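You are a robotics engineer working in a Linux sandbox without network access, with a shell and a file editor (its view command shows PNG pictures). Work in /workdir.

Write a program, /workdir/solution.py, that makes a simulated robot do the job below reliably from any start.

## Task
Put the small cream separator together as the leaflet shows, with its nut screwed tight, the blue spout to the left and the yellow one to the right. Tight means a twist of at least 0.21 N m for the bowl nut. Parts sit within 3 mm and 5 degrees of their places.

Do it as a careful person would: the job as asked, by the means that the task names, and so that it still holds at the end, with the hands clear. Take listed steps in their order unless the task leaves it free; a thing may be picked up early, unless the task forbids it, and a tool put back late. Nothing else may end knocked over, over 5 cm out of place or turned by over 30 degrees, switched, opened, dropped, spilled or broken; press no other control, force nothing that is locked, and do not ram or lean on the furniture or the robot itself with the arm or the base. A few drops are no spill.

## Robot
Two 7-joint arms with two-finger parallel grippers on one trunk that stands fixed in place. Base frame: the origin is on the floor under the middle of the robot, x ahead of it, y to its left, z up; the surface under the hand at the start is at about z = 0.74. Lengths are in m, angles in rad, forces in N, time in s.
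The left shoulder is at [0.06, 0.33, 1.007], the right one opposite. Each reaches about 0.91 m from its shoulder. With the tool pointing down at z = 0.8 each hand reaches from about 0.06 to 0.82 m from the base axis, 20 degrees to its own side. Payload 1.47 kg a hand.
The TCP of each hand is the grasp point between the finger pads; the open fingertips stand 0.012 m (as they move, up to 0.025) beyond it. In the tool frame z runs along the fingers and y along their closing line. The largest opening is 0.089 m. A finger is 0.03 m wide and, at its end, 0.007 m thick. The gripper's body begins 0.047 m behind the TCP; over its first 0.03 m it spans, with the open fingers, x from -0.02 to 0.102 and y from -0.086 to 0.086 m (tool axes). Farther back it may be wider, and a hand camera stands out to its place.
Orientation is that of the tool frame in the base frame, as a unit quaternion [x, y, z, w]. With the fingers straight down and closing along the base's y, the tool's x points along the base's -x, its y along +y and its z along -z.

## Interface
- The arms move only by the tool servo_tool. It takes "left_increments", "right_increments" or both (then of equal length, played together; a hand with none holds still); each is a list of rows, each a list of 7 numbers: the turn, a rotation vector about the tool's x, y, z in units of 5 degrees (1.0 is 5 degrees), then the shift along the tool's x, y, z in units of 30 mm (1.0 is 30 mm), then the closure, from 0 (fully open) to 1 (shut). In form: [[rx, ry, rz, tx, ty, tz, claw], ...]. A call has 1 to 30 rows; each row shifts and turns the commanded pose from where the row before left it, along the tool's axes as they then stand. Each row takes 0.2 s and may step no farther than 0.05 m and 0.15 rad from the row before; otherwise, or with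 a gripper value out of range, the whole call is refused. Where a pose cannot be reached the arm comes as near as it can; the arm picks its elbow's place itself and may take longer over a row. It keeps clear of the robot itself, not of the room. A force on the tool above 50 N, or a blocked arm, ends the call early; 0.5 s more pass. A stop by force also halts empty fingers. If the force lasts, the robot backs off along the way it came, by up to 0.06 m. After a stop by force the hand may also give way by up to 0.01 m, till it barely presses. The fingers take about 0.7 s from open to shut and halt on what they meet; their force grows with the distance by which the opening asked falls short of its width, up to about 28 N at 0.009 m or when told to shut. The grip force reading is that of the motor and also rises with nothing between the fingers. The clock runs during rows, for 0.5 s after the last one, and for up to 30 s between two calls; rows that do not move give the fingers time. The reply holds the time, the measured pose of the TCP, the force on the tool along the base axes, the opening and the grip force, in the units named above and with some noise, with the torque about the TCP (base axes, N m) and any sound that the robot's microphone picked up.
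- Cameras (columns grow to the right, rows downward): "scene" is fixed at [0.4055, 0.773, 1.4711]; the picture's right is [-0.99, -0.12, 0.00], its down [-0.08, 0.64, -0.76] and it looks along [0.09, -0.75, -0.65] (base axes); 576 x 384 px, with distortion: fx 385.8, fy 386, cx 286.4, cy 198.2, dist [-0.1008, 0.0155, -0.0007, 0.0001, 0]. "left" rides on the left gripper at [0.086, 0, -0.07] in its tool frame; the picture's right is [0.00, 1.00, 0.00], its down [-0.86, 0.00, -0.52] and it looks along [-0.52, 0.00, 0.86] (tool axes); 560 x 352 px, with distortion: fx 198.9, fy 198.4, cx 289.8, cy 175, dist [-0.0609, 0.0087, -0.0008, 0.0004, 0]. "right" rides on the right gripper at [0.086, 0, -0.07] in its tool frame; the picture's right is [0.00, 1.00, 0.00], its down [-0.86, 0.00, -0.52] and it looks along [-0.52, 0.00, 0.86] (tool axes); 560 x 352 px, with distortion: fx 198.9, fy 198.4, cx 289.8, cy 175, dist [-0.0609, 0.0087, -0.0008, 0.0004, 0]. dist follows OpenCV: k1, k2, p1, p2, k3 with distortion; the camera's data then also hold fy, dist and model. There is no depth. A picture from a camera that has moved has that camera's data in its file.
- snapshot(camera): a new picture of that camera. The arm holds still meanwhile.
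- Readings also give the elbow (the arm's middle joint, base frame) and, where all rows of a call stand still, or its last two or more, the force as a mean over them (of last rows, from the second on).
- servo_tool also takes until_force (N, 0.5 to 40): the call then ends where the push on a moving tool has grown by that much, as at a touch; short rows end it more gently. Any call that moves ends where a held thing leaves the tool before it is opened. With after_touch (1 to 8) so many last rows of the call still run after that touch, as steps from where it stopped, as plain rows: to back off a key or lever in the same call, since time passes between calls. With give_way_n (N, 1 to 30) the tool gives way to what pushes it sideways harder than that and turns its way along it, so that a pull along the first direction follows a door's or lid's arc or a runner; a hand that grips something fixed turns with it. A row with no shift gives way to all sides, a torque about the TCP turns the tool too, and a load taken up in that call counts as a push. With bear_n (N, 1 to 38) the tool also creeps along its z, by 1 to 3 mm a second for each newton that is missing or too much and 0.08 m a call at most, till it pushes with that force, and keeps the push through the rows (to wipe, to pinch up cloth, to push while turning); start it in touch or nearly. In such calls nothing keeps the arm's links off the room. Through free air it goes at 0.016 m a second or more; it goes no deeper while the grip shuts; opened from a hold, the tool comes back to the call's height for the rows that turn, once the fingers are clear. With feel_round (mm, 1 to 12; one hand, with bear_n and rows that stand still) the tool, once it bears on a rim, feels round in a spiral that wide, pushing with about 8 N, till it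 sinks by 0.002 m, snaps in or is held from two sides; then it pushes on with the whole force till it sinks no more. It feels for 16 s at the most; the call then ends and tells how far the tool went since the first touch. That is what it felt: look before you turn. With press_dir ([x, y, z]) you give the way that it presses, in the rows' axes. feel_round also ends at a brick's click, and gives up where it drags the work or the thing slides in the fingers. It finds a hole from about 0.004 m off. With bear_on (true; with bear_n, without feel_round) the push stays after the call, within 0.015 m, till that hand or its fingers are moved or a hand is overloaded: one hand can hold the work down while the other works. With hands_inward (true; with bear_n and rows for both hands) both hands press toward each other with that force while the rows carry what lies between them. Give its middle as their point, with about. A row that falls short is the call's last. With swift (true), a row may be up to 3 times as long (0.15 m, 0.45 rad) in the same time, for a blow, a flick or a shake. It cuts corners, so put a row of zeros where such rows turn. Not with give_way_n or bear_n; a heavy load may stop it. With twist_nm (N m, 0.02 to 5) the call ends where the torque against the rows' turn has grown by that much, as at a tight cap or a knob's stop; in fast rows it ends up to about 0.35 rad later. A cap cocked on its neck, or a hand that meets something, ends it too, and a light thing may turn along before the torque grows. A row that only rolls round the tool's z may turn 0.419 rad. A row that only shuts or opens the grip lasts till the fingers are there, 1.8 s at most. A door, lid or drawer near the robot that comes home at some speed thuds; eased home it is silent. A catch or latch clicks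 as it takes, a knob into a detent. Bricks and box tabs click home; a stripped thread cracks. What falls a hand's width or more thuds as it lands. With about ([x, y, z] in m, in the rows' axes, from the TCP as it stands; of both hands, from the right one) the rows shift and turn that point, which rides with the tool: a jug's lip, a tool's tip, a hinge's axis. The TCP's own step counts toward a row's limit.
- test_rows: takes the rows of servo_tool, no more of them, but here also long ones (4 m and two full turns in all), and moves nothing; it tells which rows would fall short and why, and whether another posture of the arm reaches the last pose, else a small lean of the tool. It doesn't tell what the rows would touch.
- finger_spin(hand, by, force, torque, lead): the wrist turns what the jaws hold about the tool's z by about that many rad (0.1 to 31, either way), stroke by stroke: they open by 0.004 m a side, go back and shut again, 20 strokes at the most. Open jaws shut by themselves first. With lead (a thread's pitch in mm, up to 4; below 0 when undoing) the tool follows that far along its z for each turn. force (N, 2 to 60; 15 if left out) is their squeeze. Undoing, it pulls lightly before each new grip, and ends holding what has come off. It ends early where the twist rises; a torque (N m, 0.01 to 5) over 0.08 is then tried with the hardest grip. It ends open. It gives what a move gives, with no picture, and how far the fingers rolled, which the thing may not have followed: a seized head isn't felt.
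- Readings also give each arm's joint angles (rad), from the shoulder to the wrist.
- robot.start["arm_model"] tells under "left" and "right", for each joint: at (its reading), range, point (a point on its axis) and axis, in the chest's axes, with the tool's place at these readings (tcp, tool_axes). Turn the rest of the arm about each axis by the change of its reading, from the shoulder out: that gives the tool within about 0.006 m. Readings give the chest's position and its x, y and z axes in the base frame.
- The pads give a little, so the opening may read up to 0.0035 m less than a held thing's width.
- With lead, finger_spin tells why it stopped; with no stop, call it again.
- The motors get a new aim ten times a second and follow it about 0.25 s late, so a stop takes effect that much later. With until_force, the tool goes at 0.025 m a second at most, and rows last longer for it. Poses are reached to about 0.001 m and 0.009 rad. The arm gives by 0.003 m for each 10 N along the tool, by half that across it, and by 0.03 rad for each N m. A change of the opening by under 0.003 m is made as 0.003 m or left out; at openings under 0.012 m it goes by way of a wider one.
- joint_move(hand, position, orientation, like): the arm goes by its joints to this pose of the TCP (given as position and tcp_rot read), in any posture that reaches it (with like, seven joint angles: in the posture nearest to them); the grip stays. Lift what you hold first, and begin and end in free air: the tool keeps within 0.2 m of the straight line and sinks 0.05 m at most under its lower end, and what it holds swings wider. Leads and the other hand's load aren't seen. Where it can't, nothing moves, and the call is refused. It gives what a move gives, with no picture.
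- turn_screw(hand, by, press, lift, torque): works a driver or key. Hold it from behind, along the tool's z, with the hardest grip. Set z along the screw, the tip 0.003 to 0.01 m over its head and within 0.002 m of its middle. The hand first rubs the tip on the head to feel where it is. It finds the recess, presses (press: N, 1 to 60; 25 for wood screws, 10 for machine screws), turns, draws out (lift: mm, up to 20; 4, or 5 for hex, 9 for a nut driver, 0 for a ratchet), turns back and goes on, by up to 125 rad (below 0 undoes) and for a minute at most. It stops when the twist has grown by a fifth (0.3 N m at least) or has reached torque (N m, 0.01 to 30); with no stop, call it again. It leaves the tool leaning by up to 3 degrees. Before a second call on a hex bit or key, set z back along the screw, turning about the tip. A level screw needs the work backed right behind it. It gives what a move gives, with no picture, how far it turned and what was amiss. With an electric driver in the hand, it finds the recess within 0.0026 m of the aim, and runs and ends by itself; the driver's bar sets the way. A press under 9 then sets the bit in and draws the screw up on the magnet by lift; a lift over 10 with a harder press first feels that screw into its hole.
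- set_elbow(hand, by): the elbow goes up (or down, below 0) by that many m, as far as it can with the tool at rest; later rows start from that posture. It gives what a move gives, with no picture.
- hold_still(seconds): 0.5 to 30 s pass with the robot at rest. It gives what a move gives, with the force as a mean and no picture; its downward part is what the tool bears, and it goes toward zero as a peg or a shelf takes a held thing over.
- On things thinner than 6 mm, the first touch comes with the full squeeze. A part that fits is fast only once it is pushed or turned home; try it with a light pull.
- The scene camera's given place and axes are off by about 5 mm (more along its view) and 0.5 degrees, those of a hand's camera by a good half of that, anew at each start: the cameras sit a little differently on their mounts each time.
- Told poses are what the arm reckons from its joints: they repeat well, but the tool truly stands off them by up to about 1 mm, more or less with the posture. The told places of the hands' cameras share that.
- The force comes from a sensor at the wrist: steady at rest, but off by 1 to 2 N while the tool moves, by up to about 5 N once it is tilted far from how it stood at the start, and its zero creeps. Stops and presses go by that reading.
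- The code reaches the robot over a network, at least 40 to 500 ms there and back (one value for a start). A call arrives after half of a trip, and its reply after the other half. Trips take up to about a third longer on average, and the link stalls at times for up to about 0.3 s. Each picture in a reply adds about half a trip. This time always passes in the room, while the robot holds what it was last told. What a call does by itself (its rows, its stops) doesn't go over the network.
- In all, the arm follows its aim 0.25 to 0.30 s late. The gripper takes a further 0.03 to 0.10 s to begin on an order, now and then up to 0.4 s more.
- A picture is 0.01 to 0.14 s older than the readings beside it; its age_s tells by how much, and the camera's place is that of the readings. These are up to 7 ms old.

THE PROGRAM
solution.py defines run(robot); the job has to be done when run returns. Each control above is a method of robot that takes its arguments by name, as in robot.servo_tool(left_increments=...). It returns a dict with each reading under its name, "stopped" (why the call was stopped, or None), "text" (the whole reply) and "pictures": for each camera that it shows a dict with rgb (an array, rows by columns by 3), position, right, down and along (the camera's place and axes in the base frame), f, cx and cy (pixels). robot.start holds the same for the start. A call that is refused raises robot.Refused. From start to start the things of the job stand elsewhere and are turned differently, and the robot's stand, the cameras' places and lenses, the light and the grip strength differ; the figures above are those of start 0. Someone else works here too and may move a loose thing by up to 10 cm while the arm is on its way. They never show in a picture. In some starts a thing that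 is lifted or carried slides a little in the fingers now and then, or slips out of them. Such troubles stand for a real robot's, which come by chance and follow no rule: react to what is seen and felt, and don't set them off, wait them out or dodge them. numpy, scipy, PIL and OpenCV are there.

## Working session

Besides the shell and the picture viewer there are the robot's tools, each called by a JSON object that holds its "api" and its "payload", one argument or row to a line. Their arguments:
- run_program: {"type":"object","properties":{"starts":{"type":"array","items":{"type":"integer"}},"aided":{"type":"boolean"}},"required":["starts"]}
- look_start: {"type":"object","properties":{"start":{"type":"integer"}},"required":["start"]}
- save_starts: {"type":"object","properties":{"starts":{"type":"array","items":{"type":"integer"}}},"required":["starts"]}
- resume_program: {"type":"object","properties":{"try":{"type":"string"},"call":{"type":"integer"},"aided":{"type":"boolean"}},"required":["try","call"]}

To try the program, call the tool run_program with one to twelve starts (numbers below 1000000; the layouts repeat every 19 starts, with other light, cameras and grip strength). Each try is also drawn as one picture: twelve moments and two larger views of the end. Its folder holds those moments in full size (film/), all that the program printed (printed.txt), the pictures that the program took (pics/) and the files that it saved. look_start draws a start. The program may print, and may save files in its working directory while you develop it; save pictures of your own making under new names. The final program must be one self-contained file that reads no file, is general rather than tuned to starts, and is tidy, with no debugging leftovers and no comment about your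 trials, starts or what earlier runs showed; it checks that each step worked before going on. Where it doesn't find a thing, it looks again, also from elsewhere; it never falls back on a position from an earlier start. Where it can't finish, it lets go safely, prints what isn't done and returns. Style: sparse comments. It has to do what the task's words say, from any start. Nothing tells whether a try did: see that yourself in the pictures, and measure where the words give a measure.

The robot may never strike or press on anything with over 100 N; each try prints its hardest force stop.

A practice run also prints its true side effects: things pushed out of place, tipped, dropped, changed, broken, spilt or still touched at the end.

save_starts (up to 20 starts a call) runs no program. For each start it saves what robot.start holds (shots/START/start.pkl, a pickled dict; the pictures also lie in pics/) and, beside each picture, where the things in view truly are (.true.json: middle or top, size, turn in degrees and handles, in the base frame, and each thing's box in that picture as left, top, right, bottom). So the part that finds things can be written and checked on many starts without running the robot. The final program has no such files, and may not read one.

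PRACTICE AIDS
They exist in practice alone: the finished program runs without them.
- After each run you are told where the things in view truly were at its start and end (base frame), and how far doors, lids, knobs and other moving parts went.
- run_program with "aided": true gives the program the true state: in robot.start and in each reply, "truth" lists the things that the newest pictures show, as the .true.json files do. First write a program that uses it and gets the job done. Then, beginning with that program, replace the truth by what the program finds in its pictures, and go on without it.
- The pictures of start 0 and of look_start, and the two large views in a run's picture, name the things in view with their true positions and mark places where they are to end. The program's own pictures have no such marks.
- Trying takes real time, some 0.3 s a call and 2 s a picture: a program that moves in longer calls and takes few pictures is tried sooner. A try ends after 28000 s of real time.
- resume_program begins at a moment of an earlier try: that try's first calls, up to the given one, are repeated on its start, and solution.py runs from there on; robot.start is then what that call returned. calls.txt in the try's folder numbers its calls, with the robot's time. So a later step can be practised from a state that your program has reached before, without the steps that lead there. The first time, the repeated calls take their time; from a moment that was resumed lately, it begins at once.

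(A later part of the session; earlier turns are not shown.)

{"api": "run_program", "payload": {
  "starts": [86,87,88,89,90,91,92,93,94,95,96,97]
}}

```text
start 86: the program ran to its end; ended at 873 s after 393 calls; force stops 0; side effects: none; picture: runs/040_start86/film.png
truly, at the start (base frame, m): disc carrier middle [0.396, 0.065, 0.763], turned 30.0 degrees; cone disc middle [0.607, 0.38, 0.776], turned -114.0 degrees; cone disc middle [0.572, 0.303, 0.776], turned -114.0 degrees; cone disc middle [0.537, 0.225, 0.776], turned -114.0 degrees; cone disc middle [0.685, 0.345, 0.776], turned -114.0 degrees; cone disc middle [0.65, 0.268, 0.776], turned -114.0 degrees; necked disc middle [0.615, 0.19, 0.783], turned -114.0 degrees; bowl hood middle [0.376, 0.456, 0.771], turned -91.0 degrees; milk spout middle [0.646, -0.059, 0.754], turned -66.0 degrees; cream spout middle [0.467, -0.082, 0.754], turned 180.0 degrees; float chamber middle [0.456, -0.255, 0.763], turned 64.0 degrees; milk float middle [0.346, -0.027, 0.753], turned -64.0 degrees; milk tank middle [0.715, -0.263, 0.772], turned 83.0 degrees; bowl nut middle [0.367, 0.317, 0.746], turned 4.0 degrees
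truly, at the end (base frame, m): milk spout middle [0.53, 0.076, 0.87], turned 90.0 degrees; cream spout middle [0.53, 0.024, 0.892], turned -90.0 degrees; float chamber middle [0.53, 0.051, 0.923], turned 75.0 degrees; milk float middle [0.53, 0.051, 0.931], turned -61.0 degrees; milk tank middle [0.531, 0.051, 0.968], turned 123.0 degrees
truly, parts that move: small separator crank turns from 0 (shut) to 360 (open) degrees: 0 at the start, 0 to 0 on the way, 0 at the end
The nut is tight: it held 0.36 N m.

start 87: the program ran to its end; ended at 850 s after 406 calls; force stops 0; side effects: none; picture: runs/040_start87/film.png
truly, at the start (base frame, m): disc carrier middle [0.548, -0.096, 0.763], turned 121.0 degrees; cone disc middle [0.675, 0.427, 0.776], turned -108.0 degrees; cone disc middle [0.649, 0.346, 0.776], turned -108.0 degrees; cone disc middle [0.622, 0.266, 0.776], turned -108.0 degrees; cone disc middle [0.756, 0.401, 0.776], turned -108.0 degrees; cone disc middle [0.729, 0.32, 0.776], turned -108.0 degrees; necked disc middle [0.703, 0.239, 0.783], turned -108.0 degrees; bowl hood middle [0.51, 0.141, 0.771], turned 152.0 degrees; milk spout middle [0.713, -0.106, 0.754], turned -8.0 degrees; cream spout middle [0.49, 0.013, 0.754], turned 3.0 degrees; float chamber middle [0.62, -0.269, 0.763], turned 87.0 degrees; milk float middle [0.496, 0.234, 0.753], turned 92.0 degrees; milk tank middle [0.795, -0.338, 0.772], turned 63.0 degrees; bowl nut middle [0.508, 0.382, 0.746], turned 98.0 degrees
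truly, at the end (base frame, m): milk spout middle [0.63, 0.076, 0.87], turned 90.0 degrees; cream spout middle [0.631, 0.024, 0.892], turned -89.0 degrees; float chamber middle [0.632, 0.051, 0.923], turned 107.0 degrees; milk float middle [0.632, 0.049, 0.931], turned 89.0 degrees; milk tank middle [0.632, 0.05, 0.968], turned 93.0 degrees
truly, parts that move: small separator crank turns from 0 (shut) to 360 (open) degrees: 0 at the start, 0 to 0 on the way, 0 at the end
The nut is tight: it held 0.33 N m.

start 88: the program ran to its end; ended at 797 s after 395 calls; force stops 0; side effects: none; picture: runs/040_start88/film.png
truly, at the start (base frame, m): disc carrier middle [0.47, 0.22, 0.763], turned 2.0 degrees; cone disc middle [0.562, 0.427, 0.776], turned -74.0 degrees; cone disc middle [0.586, 0.345, 0.776], turned -74.0 degrees; cone disc middle [0.61, 0.264, 0.776], turned -74.0 degrees; cone disc middle [0.644, 0.451, 0.776], turned -74.0 degrees; cone disc middle [0.668, 0.369, 0.776], turned -74.0 degrees; necked disc middle [0.691, 0.287, 0.783], turned -74.0 degrees; bowl hood middle [0.429, 0.416, 0.771], turned -70.0 degrees; milk spout middle [0.683, -0.034, 0.754], turned 80.0 degrees; cream spout middle [0.526, -0.097, 0.754], turned -87.0 degrees; float chamber middle [0.434, -0.286, 0.763], turned -3.0 degrees; milk float middle [0.392, 0.054, 0.753], turned 165.0 degrees; milk tank middle [0.565, -0.281, 0.772], turned 90.0 degrees; bowl nut middle [0.435, 0.572, 0.746], turned -19.0 degrees
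truly, at the end (base frame, m): milk spout middle [0.531, 0.127, 0.87], turned 90.0 degrees; cream spout middle [0.53, 0.075, 0.892], turned -89.0 degrees; float chamber middle [0.53, 0.101, 0.923], turned 28.0 degrees; milk float middle [0.529, 0.103, 0.931], turned 166.0 degrees; milk tank middle [0.53, 0.101, 0.968], turned 60.0 degrees
truly, parts that move: small separator crank turns from 0 (shut) to 360 (open) degrees: 0 at the start, 0 to 0 on the way, 0 at the end
The nut is tight: it held 0.38 N m.

start 89: the program ran to its end; ended at 836 s after 411 calls; force stops 0; side effects: none; picture: runs/040_start89/film.png
truly, at the start (base frame, m): disc carrier middle [0.701, 0.213, 0.763], turned 84.0 degrees; cone disc middle [0.652, 0.507, 0.776], turned -103.0 degrees; cone disc middle [0.633, 0.425, 0.776], turned -103.0 degrees; cone disc middle [0.613, 0.342, 0.776], turned -103.0 degrees; cone disc middle [0.735, 0.488, 0.776], turned -103.0 degrees; cone disc middle [0.715, 0.405, 0.776], turned -103.0 degrees; necked disc middle [0.696, 0.322, 0.783], turned -103.0 degrees; bowl hood middle [0.434, 0.463, 0.771], turned 84.0 degrees; milk spout middle [0.726, 0.084, 0.754], turned 88.0 degrees; cream spout middle [0.561, -0.006, 0.754], turned -172.0 degrees; float chamber middle [0.536, -0.23, 0.763], turned -7.0 degrees; milk float middle [0.435, 0.097, 0.753], turned -97.0 degrees; milk tank middle [0.728, -0.195, 0.772], turned -67.0 degrees; bowl nut middle [0.51, 0.248, 0.746], turned -70.0 degrees; small separator crank middle [0.665, 0.15, 0.771], turned to 0.0 degrees (shut 0.0, open 360.0)
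truly, at the end (base frame, m): milk spout middle [0.58, 0.176, 0.87], turned 91.0 degrees; cream spout middle [0.579, 0.124, 0.892], turned -90.0 degrees; float chamber middle [0.58, 0.151, 0.923], turned 24.0 degrees; milk float middle [0.581, 0.151, 0.931], turned -95.0 degrees; milk tank middle [0.58, 0.151, 0.968], turned -66.0 degrees
truly, parts that move: small separator crank turns from 0 (shut) to 360 (open) degrees: 0 at the start, 0 to 0 on the way, 0 at the end
The nut is tight: it held 0.40 N m.

start 90: the program ran to its end; ended at 969 s after 427 calls; force stops 0; side effects: none; picture: runs/040_start90/film.png
truly, at the start (base frame, m): disc carrier middle [0.366, 0.419, 0.763], turned -81.0 degrees; cone disc middle [0.467, 0.397, 0.776], turned -66.0 degrees; cone disc middle [0.502, 0.32, 0.776], turned -66.0 degrees; cone disc middle [0.537, 0.242, 0.776], turned -66.0 degrees; cone disc middle [0.544, 0.432, 0.776], turned -66.0 degrees; cone disc middle [0.579, 0.355, 0.776], turned -66.0 degrees; necked disc middle [0.614, 0.277, 0.783], turned -66.0 degrees; bowl hood middle [0.6, 0.556, 0.771], turned -119.0 degrees; milk spout middle [0.495, -0.054, 0.754], turned 79.0 degrees; cream spout middle [0.328, -0.094, 0.754], turned -70.0 degrees; float chamber middle [0.386, -0.302, 0.763], turned -79.0 degrees; milk float middle [0.376, 0.165, 0.753], turned -169.0 degrees; milk tank middle [0.644, -0.246, 0.772], turned -63.0 degrees; bowl nut middle [0.292, 0.166, 0.746], turned 8.0 degrees; small separator crank middle [0.565, 0.1, 0.771], turned to 0.0 degrees (shut 0.0, open 360.0)
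truly, at the end (base frame, m): bowl hood middle [0.48, 0.1, 0.863], turned -154.0 degrees; milk spout middle [0.479, 0.126, 0.87], turned 90.0 degrees; cream spout middle [0.48, 0.073, 0.892], turned -90.0 degrees; float chamber middle [0.48, 0.1, 0.923], turned -39.0 degrees; milk float middle [0.48, 0.1, 0.931], turned -167.0 degrees; milk tank middle [0.48, 0.1, 0.968], turned -43.0 degrees; bowl nut middle [0.48, 0.1, 0.9], turned -6.0 degrees
truly, parts that move: small separator crank turns from 0 (shut) to 360 (open) degrees: 0 at the start, 0 to 0 on the way, 0 at the end
The nut is tight: it held 0.32 N m.
Looking again because the chamber has been moved.

start 91: the program ran to its end; ended at 810 s after 405 calls; force stops 0; side effects: none; picture: runs/040_start91/film.png
truly, at the start (base frame, m): disc carrier middle [0.513, 0.075, 0.763], turned -18.0 degrees; cone disc middle [0.687, 0.301, 0.776], turned -78.0 degrees; cone disc middle [0.705, 0.218, 0.776], turned -78.0 degrees; cone disc middle [0.723, 0.134, 0.776], turned -78.0 degrees; cone disc middle [0.77, 0.319, 0.776], turned -78.0 degrees; cone disc middle [0.788, 0.236, 0.776], turned -78.0 degrees; necked disc middle [0.806, 0.152, 0.783], turned -78.0 degrees; bowl hood middle [0.779, 0.027, 0.771], turned -108.0 degrees; milk spout middle [0.746, -0.215, 0.754], turned 22.0 degrees; cream spout middle [0.504, -0.253, 0.754], turned -175.0 degrees; float chamber middle [0.533, -0.425, 0.763], turned 144.0 degrees; milk float middle [0.516, -0.01, 0.753], turned -36.0 degrees; milk tank middle [0.712, -0.521, 0.772], turned 147.0 degrees; bowl nut middle [0.607, 0.123, 0.746], turned 160.0 degrees
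truly, at the end (base frame, m): bowl hood middle [0.63, -0.051, 0.863], turned -108.0 degrees; milk spout middle [0.63, -0.024, 0.87], turned 91.0 degrees; cream spout middle [0.629, -0.076, 0.892], turned -90.0 degrees; float chamber middle [0.63, -0.05, 0.923], turned 174.0 degrees; milk float middle [0.629, -0.051, 0.931], turned -55.0 degrees; milk tank middle [0.63, -0.05, 0.968], turned 157.0 degrees; bowl nut middle [0.63, -0.05, 0.9], turned 144.0 degrees
truly, parts that move: small separator crank turns from 0 (shut) to 360 (open) degrees: 0 at the start, 0 to 0 on the way, 0 at the end
The nut is tight: it held 0.40 N m.

start 92: the program ran to its end; ended at 971 s after 425 calls; force stops 0; side effects: none; picture: runs/040_start92/film.png
truly, at the start (base frame, m): disc carrier middle [0.378, 0.157, 0.763], turned -27.0 degrees; cone disc middle [0.56, 0.47, 0.776], turned -86.0 degrees; cone disc middle [0.566, 0.385, 0.776], turned -86.0 degrees; cone disc middle [0.573, 0.3, 0.776], turned -86.0 degrees; cone disc middle [0.645, 0.476, 0.776], turned -86.0 degrees; cone disc middle [0.651, 0.391, 0.776], turned -86.0 degrees; necked disc middle [0.658, 0.307, 0.783], turned -86.0 degrees; bowl hood middle [0.441, 0.425, 0.771], turned -61.0 degrees; milk spout middle [0.629, -0.106, 0.754], turned -105.0 degrees; cream spout middle [0.394, 0.017, 0.754], turned -72.0 degrees; float chamber middle [0.433, -0.258, 0.763], turned -11.0 degrees; milk float middle [0.482, -0.15, 0.753], turned -82.0 degrees; milk tank middle [0.666, -0.297, 0.772], turned -84.0 degrees; bowl nut middle [0.396, 0.29, 0.746], turned -30.0 degrees
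truly, at the end (base frame, m): milk spout middle [0.531, 0.126, 0.87], turned 88.0 degrees; cream spout middle [0.529, 0.074, 0.892], turned -90.0 degrees; float chamber middle [0.53, 0.1, 0.923], turned 19.0 degrees; milk float middle [0.53, 0.1, 0.931], turned -79.0 degrees; milk tank middle [0.53, 0.1, 0.968], turned -114.0 degrees
truly, parts that move: small separator crank turns from 0 (shut) to 360 (open) degrees: 0 at the start, 0 to 0 on the way, 0 at the end
Looking again because the hood slipped out of the fingers.
The nut is tight: it held 0.32 N m.

start 93: the program ran to its end; ended at 948 s after 394 calls; force stops 0; side effects: none; picture: runs/040_start93/film.png
truly, at the start (base frame, m): disc carrier middle [0.461, 0.129, 0.763], turned 156.0 degrees; cone disc middle [0.643, 0.329, 0.776], turned -95.0 degrees; cone disc middle [0.636, 0.245, 0.776], turned -95.0 degrees; cone disc middle [0.629, 0.16, 0.776], turned -95.0 degrees; cone disc middle [0.728, 0.323, 0.776], turned -95.0 degrees; cone disc middle [0.721, 0.238, 0.776], turned -95.0 degrees; necked disc middle [0.714, 0.153, 0.783], turned -95.0 degrees; bowl hood middle [0.447, 0.294, 0.771], turned 55.0 degrees; milk spout middle [0.711, -0.186, 0.754], turned -130.0 degrees; cream spout middle [0.481, -0.197, 0.754], turned 169.0 degrees; float chamber middle [0.456, -0.336, 0.763], turned 3.0 degrees; milk float middle [0.406, -0.051, 0.753], turned -6.0 degrees; milk tank middle [0.72, -0.397, 0.772], turned 165.0 degrees; bowl nut middle [0.484, 0.378, 0.746], turned 36.0 degrees
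truly, at the end (base frame, m): bowl hood middle [0.58, 0.0, 0.863], turned 55.0 degrees; milk spout middle [0.58, 0.026, 0.87], turned 90.0 degrees; cream spout middle [0.58, -0.026, 0.892], turned -90.0 degrees; float chamber middle [0.581, -0.001, 0.923], turned 13.0 degrees; milk float middle [0.579, -0.001, 0.931], turned -6.0 degrees; milk tank middle [0.581, -0.001, 0.968], turned -175.0 degrees; bowl nut middle [0.58, 0.0, 0.9], turned 2.0 degrees
truly, parts that move: small separator crank turns from 0 (shut) to 360 (open) degrees: 0 at the start, 0 to 0 on the way, 0 at the end
The nut is tight: it held 0.34 N m.

start 94: the program ran to its end; ended at 925 s after 454 calls; force stops 0; side effects: none; picture: runs/040_start94/film.png
truly, at the start (base frame, m): disc carrier middle [0.473, 0.157, 0.763], turned 178.0 degrees; cone disc middle [0.615, 0.344, 0.776], turned -101.0 degrees; cone disc middle [0.599, 0.261, 0.776], turned -101.0 degrees; cone disc middle [0.583, 0.177, 0.776], turned -101.0 degrees; cone disc middle [0.698, 0.328, 0.776], turned -101.0 degrees; cone disc middle [0.682, 0.245, 0.776], turned -101.0 degrees; necked disc middle [0.666, 0.161, 0.783], turned -101.0 degrees; bowl hood middle [0.461, 0.298, 0.771], turned -64.0 degrees; milk spout middle [0.571, -0.196, 0.754], turned -75.0 degrees; cream spout middle [0.411, -0.196, 0.754], turned 2.0 degrees; float chamber middle [0.422, -0.345, 0.763], turned 4.0 degrees; milk float middle [0.427, -0.022, 0.753], turned 68.0 degrees; milk tank middle [0.732, -0.321, 0.772], turned 7.0 degrees; bowl nut middle [0.41, 0.216, 0.746], turned -3.0 degrees
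truly, at the end (base frame, m): milk spout middle [0.531, 0.026, 0.87], turned 91.0 degrees; cream spout middle [0.53, -0.026, 0.892], turned -90.0 degrees; float chamber middle [0.531, 0.0, 0.923], turned 47.0 degrees; milk float middle [0.53, 0.0, 0.931], turned 55.0 degrees; milk tank middle [0.53, 0.0, 0.968], turned 8.0 degrees
truly, parts that move: small separator crank turns from 0 (shut) to 360 (open) degrees: 0 at the start, 0 to 0 on the way, 0 at the end
The nut is tight: it held 0.35 N m.
Looking again because the chamber has been moved.
Looking again because the float slipped out of the fingers.

start 95: the program ran to its end; ended at 955 s after 429 calls; force stops 0; side effects: none; picture: runs/040_start95/film.png
truly, at the start (base frame, m): disc carrier middle [0.384, -0.011, 0.763], turned -21.0 degrees; cone disc middle [0.522, 0.377, 0.776], turned -97.0 degrees; cone disc middle [0.512, 0.292, 0.776], turned -97.0 degrees; cone disc middle [0.502, 0.208, 0.776], turned -97.0 degrees; cone disc middle [0.606, 0.367, 0.776], turned -97.0 degrees; cone disc middle [0.596, 0.282, 0.776], turned -97.0 degrees; necked disc middle [0.587, 0.198, 0.783], turned -97.0 degrees; bowl hood middle [0.36, 0.295, 0.771], turned -88.0 degrees; milk spout middle [0.709, -0.063, 0.754], turned -108.0 degrees; cream spout middle [0.476, -0.178, 0.754], turned -82.0 degrees; float chamber middle [0.425, -0.406, 0.763], turned -71.0 degrees; milk float middle [0.387, 0.105, 0.753], turned -28.0 degrees; milk tank middle [0.652, -0.307, 0.772], turned -116.0 degrees; bowl nut middle [0.434, 0.273, 0.746], turned 84.0 degrees; drying board middle [0.554, 0.287, 0.764], turned -97.0 degrees
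truly, at the end (base frame, m): milk spout middle [0.53, 0.077, 0.87], turned 90.0 degrees; cream spout middle [0.53, 0.025, 0.892], turned -90.0 degrees; float chamber middle [0.53, 0.05, 0.923], turned -41.0 degrees; milk float middle [0.53, 0.05, 0.931], turned -20.0 degrees; milk tank middle [0.53, 0.05, 0.968], turned -105.0 degrees
truly, parts that move: small separator crank turns from 0 (shut) to 360 (open) degrees: 0 at the start, 0 to 0 on the way, 0 at the end
The nut is tight: it held 0.31 N m.
Looking again because the fingers met something over the blue spout.

start 96: the program ran to its end; ended at 794 s after 401 calls; force stops 0; side effects: none; picture: runs/040_start96/film.png
truly, at the start (base frame, m): disc carrier middle [0.371, 0.095, 0.763], turned 4.0 degrees; cone disc middle [0.406, 0.373, 0.776], turned -79.0 degrees; cone disc middle [0.421, 0.29, 0.776], turned -79.0 degrees; cone disc middle [0.437, 0.206, 0.776], turned -79.0 degrees; cone disc middle [0.489, 0.389, 0.776], turned -79.0 degrees; cone disc middle [0.505, 0.305, 0.776], turned -79.0 degrees; necked disc middle [0.521, 0.222, 0.783], turned -79.0 degrees; bowl hood middle [0.645, 0.117, 0.771], turned 180.0 degrees; milk spout middle [0.612, -0.118, 0.754], turned 154.0 degrees; cream spout middle [0.38, -0.172, 0.754], turned 116.0 degrees; float chamber middle [0.402, -0.477, 0.763], turned 114.0 degrees; milk float middle [0.317, 0.222, 0.753], turned -145.0 degrees; milk tank middle [0.567, -0.294, 0.772], turned 8.0 degrees; bowl nut middle [0.295, 0.071, 0.746], turned 148.0 degrees; drying board middle [0.463, 0.298, 0.764], turned -79.0 degrees; small separator crank middle [0.565, 0.0, 0.771], turned to 0.0 degrees (shut 0.0, open 360.0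)
truly, at the end (base frame, m): milk spout middle [0.481, 0.026, 0.87], turned 89.0 degrees; cream spout middle [0.48, -0.026, 0.892], turned -90.0 degrees; float chamber middle [0.481, 0.0, 0.923], turned 154.0 degrees; milk float middle [0.482, -0.002, 0.931], turned -146.0 degrees; milk tank middle [0.48, 0.0, 0.968], turned 18.0 degrees; drying board middle [0.463, 0.298, 0.764], turned -79.0 degrees
truly, parts that move: small separator crank turns from 0 (shut) to 360 (open) degrees: 0 at the start, 0 to 0 on the way, 0 at the end
The nut is tight: it held 0.34 N m.

start 97: the program ran to its end; ended at 887 s after 413 calls; force stops 0; side effects: none; picture: runs/040_start97/film.png
truly, at the start (base frame, m): disc carrier middle [0.823, 0.413, 0.763], turned 52.0 degrees; cone disc middle [0.612, 0.47, 0.776], turned -85.0 degrees; cone disc middle [0.62, 0.385, 0.776], turned -85.0 degrees; cone disc middle [0.628, 0.3, 0.776], turned -85.0 degrees; cone disc middle [0.697, 0.478, 0.776], turned -85.0 degrees; cone disc middle [0.705, 0.393, 0.776], turned -85.0 degrees; necked disc middle [0.712, 0.308, 0.783], turned -85.0 degrees; bowl hood middle [0.458, 0.479, 0.771], turned 24.0 degrees; milk spout middle [0.762, -0.032, 0.754], turned 138.0 degrees; cream spout middle [0.54, 0.003, 0.754], turned -53.0 degrees; float chamber middle [0.498, -0.21, 0.763], turned -79.0 degrees; milk float middle [0.481, 0.214, 0.753], turned -76.0 degrees; milk tank middle [0.693, -0.28, 0.772], turned -148.0 degrees; bowl nut middle [0.531, 0.288, 0.746], turned -49.0 degrees
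truly, at the end (base frame, m): milk spout middle [0.631, 0.176, 0.87], turned 90.0 degrees; cream spout middle [0.631, 0.124, 0.892], turned -90.0 degrees; float chamber middle [0.631, 0.15, 0.923], turned -59.0 degrees; milk float middle [0.63, 0.151, 0.931], turned -84.0 degrees; milk tank middle [0.631, 0.15, 0.968], turned -136.0 degrees
truly, parts that move: small separator crank turns from 0 (shut) to 360 (open) degrees: 0 at the start, 0 to 0 on the way, 0 at the end
The nut is tight: it held 0.40 N m.
Looking again because the fingers met something over the blue spout.
```

```bash
cd /workdir; python - <<'EOF'
from PIL import Image, ImageDraw
ims=[]
for s in range(86,98):
    im=Image.open(f'runs/040_start{s}/film.png').convert('RGB').crop((20,600,620,1000)).resize((450,300))
    ImageDraw.Draw(im).text((5,5),str(s),fill=(255,0,0)); ims.append(im)
M=Image.new('RGB',(450*4,900))
for i,im in enumerate(ims): M.paste(im,(450*(i%4),300*(i//4)))
M.save('v/end040.png')
EOF
ls runs/040_start95 runs/040_start95/pics | head -30; ls runs/040_start95/pics | wc -l
```

```text
runs/040_start95:
calls.txt
film
film.png
pics
printed.txt
solution.py

runs/040_start95/pics:
000_left.json
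000_left.png
000_right.json
000_right.png
000_scene.json
000_scene.png
009_left.json
009_left.png
013_left.json
013_left.png
017_left.json
017_left.png
021_left.json
021_left.png
024_left.json
024_left.png
028_left.json
028_left.png
034_right.json
034_right.png
038_right.json
160
```

View /workdir/v/end040.png

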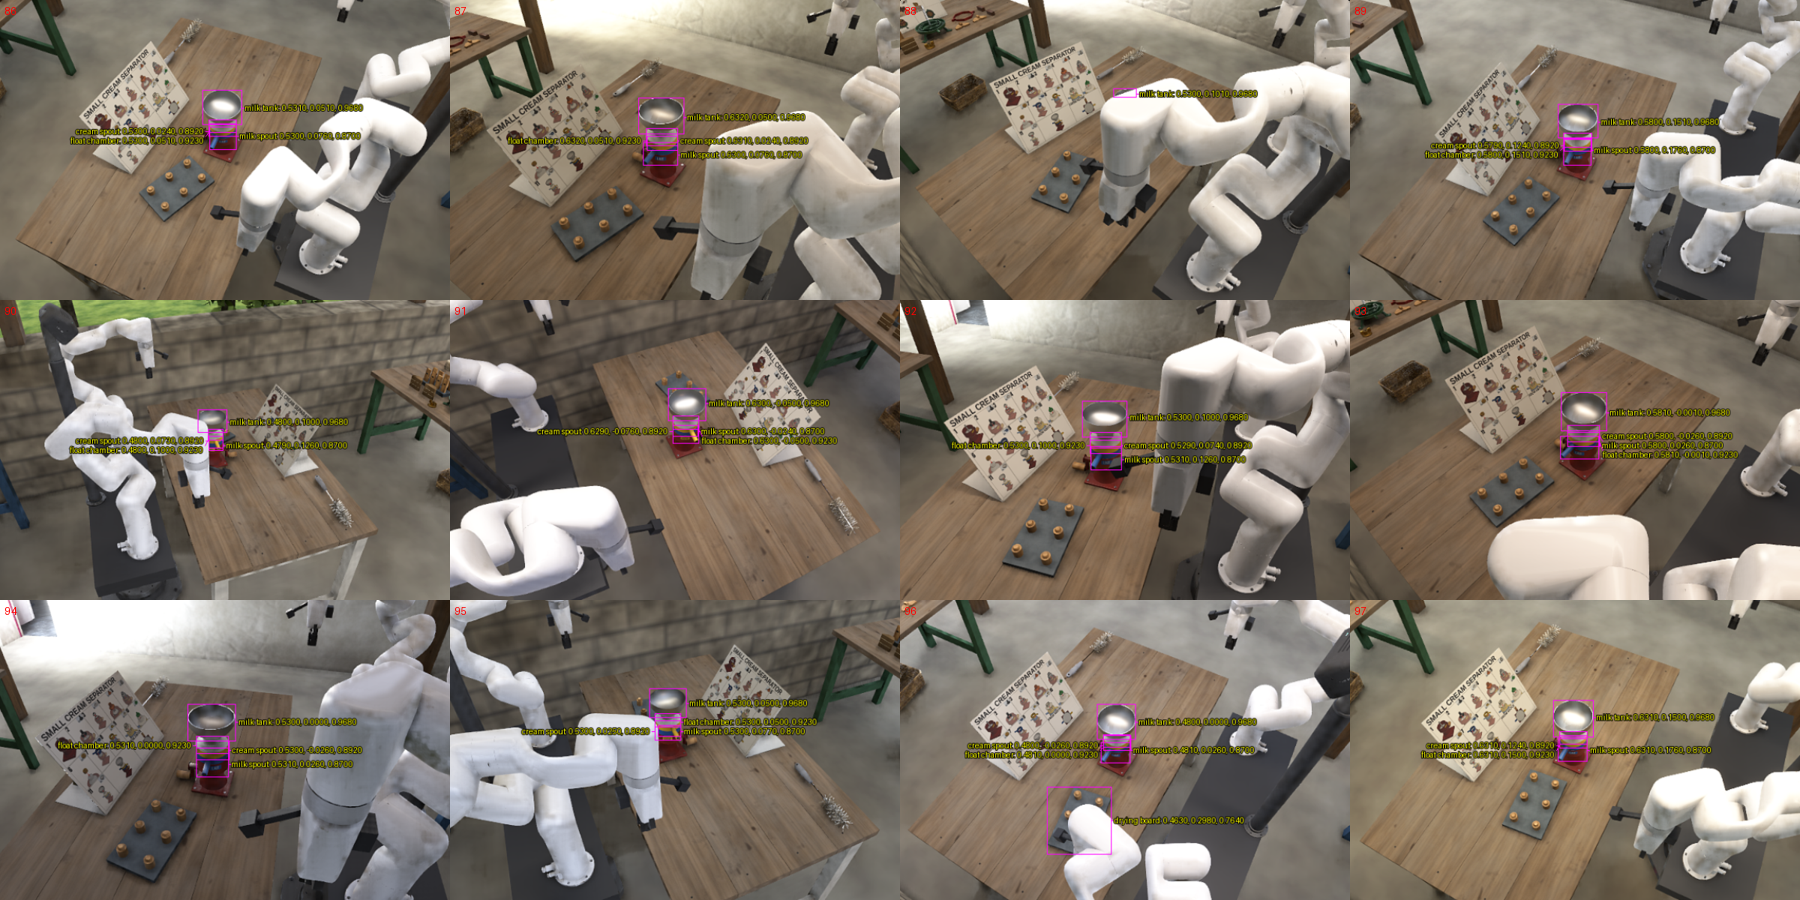

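```bash
cd /workdir; for s in 95 97; do echo $s; grep -n finger_spin runs/040_start$s/calls.txt | tail -1; ls runs/040_start$s/pics | grep png | tail -36 | tr '\n' ' '; echo; done
```

```text
95
266:266 668.7 s finger_spin
250_left.png 256_left.png 264_left.png 267_left.png 271_left.png 280_left.png 286_left.png 289_left.png 292_left.png 319_left.png 322_left.png 328_right.png 335_right.png 338_right.png 343_left.png 346_left.png 352_right.png 360_right.png 367_right.png 371_right.png 376_right.png 384_right.png 392_right.png 396_right.png 400_right.png 408_right.png 417_right.png 420_right.png 428_left.png 436_left.png 445_left.png 448_left.png 454_right.png 462_right.png 470_right.png 473_right.png 
97
262:262 613.0 s finger_spin
241_left.png 250_left.png 260_left.png 263_left.png 267_left.png 276_left.png 282_left.png 285_left.png 288_left.png 310_left.png 313_left.png 316_left.png 324_left.png 327_left.png 332_right.png 335_right.png 342_left.png 350_left.png 358_left.png 361_left.png 365_left.png 373_left.png 382_left.png 385_left.png 390_right.png 398_right.png 406_right.png 409_right.png 416_left.png 424_left.png 431_left.png 434_left.png 439_right.png 447_right.png 453_right.png 456_right.png 
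```

```bash
cd /workdir; python - <<'EOF'
from PIL import Image, ImageDraw
L=[(95,'328_right'),(95,'335_right'),(95,'338_right'),(95,'352_right'),(97,'316_left'),(97,'327_left'),(97,'332_right'),(97,'342_left')]
M=Image.new('RGB',(560*4,704))
for i,(s,n) in enumerate(L):
    im=Image.open(f'runs/040_start{s}/pics/{n}.png').convert('RGB'); ImageDraw.Draw(im).text((5,5),f'{s} {n}',fill=(255,0,0)); M.paste(im,(560*(i%4),352*(i//4)))
M.save('v/met040.png')
EOF
```

```text
(no output)
```

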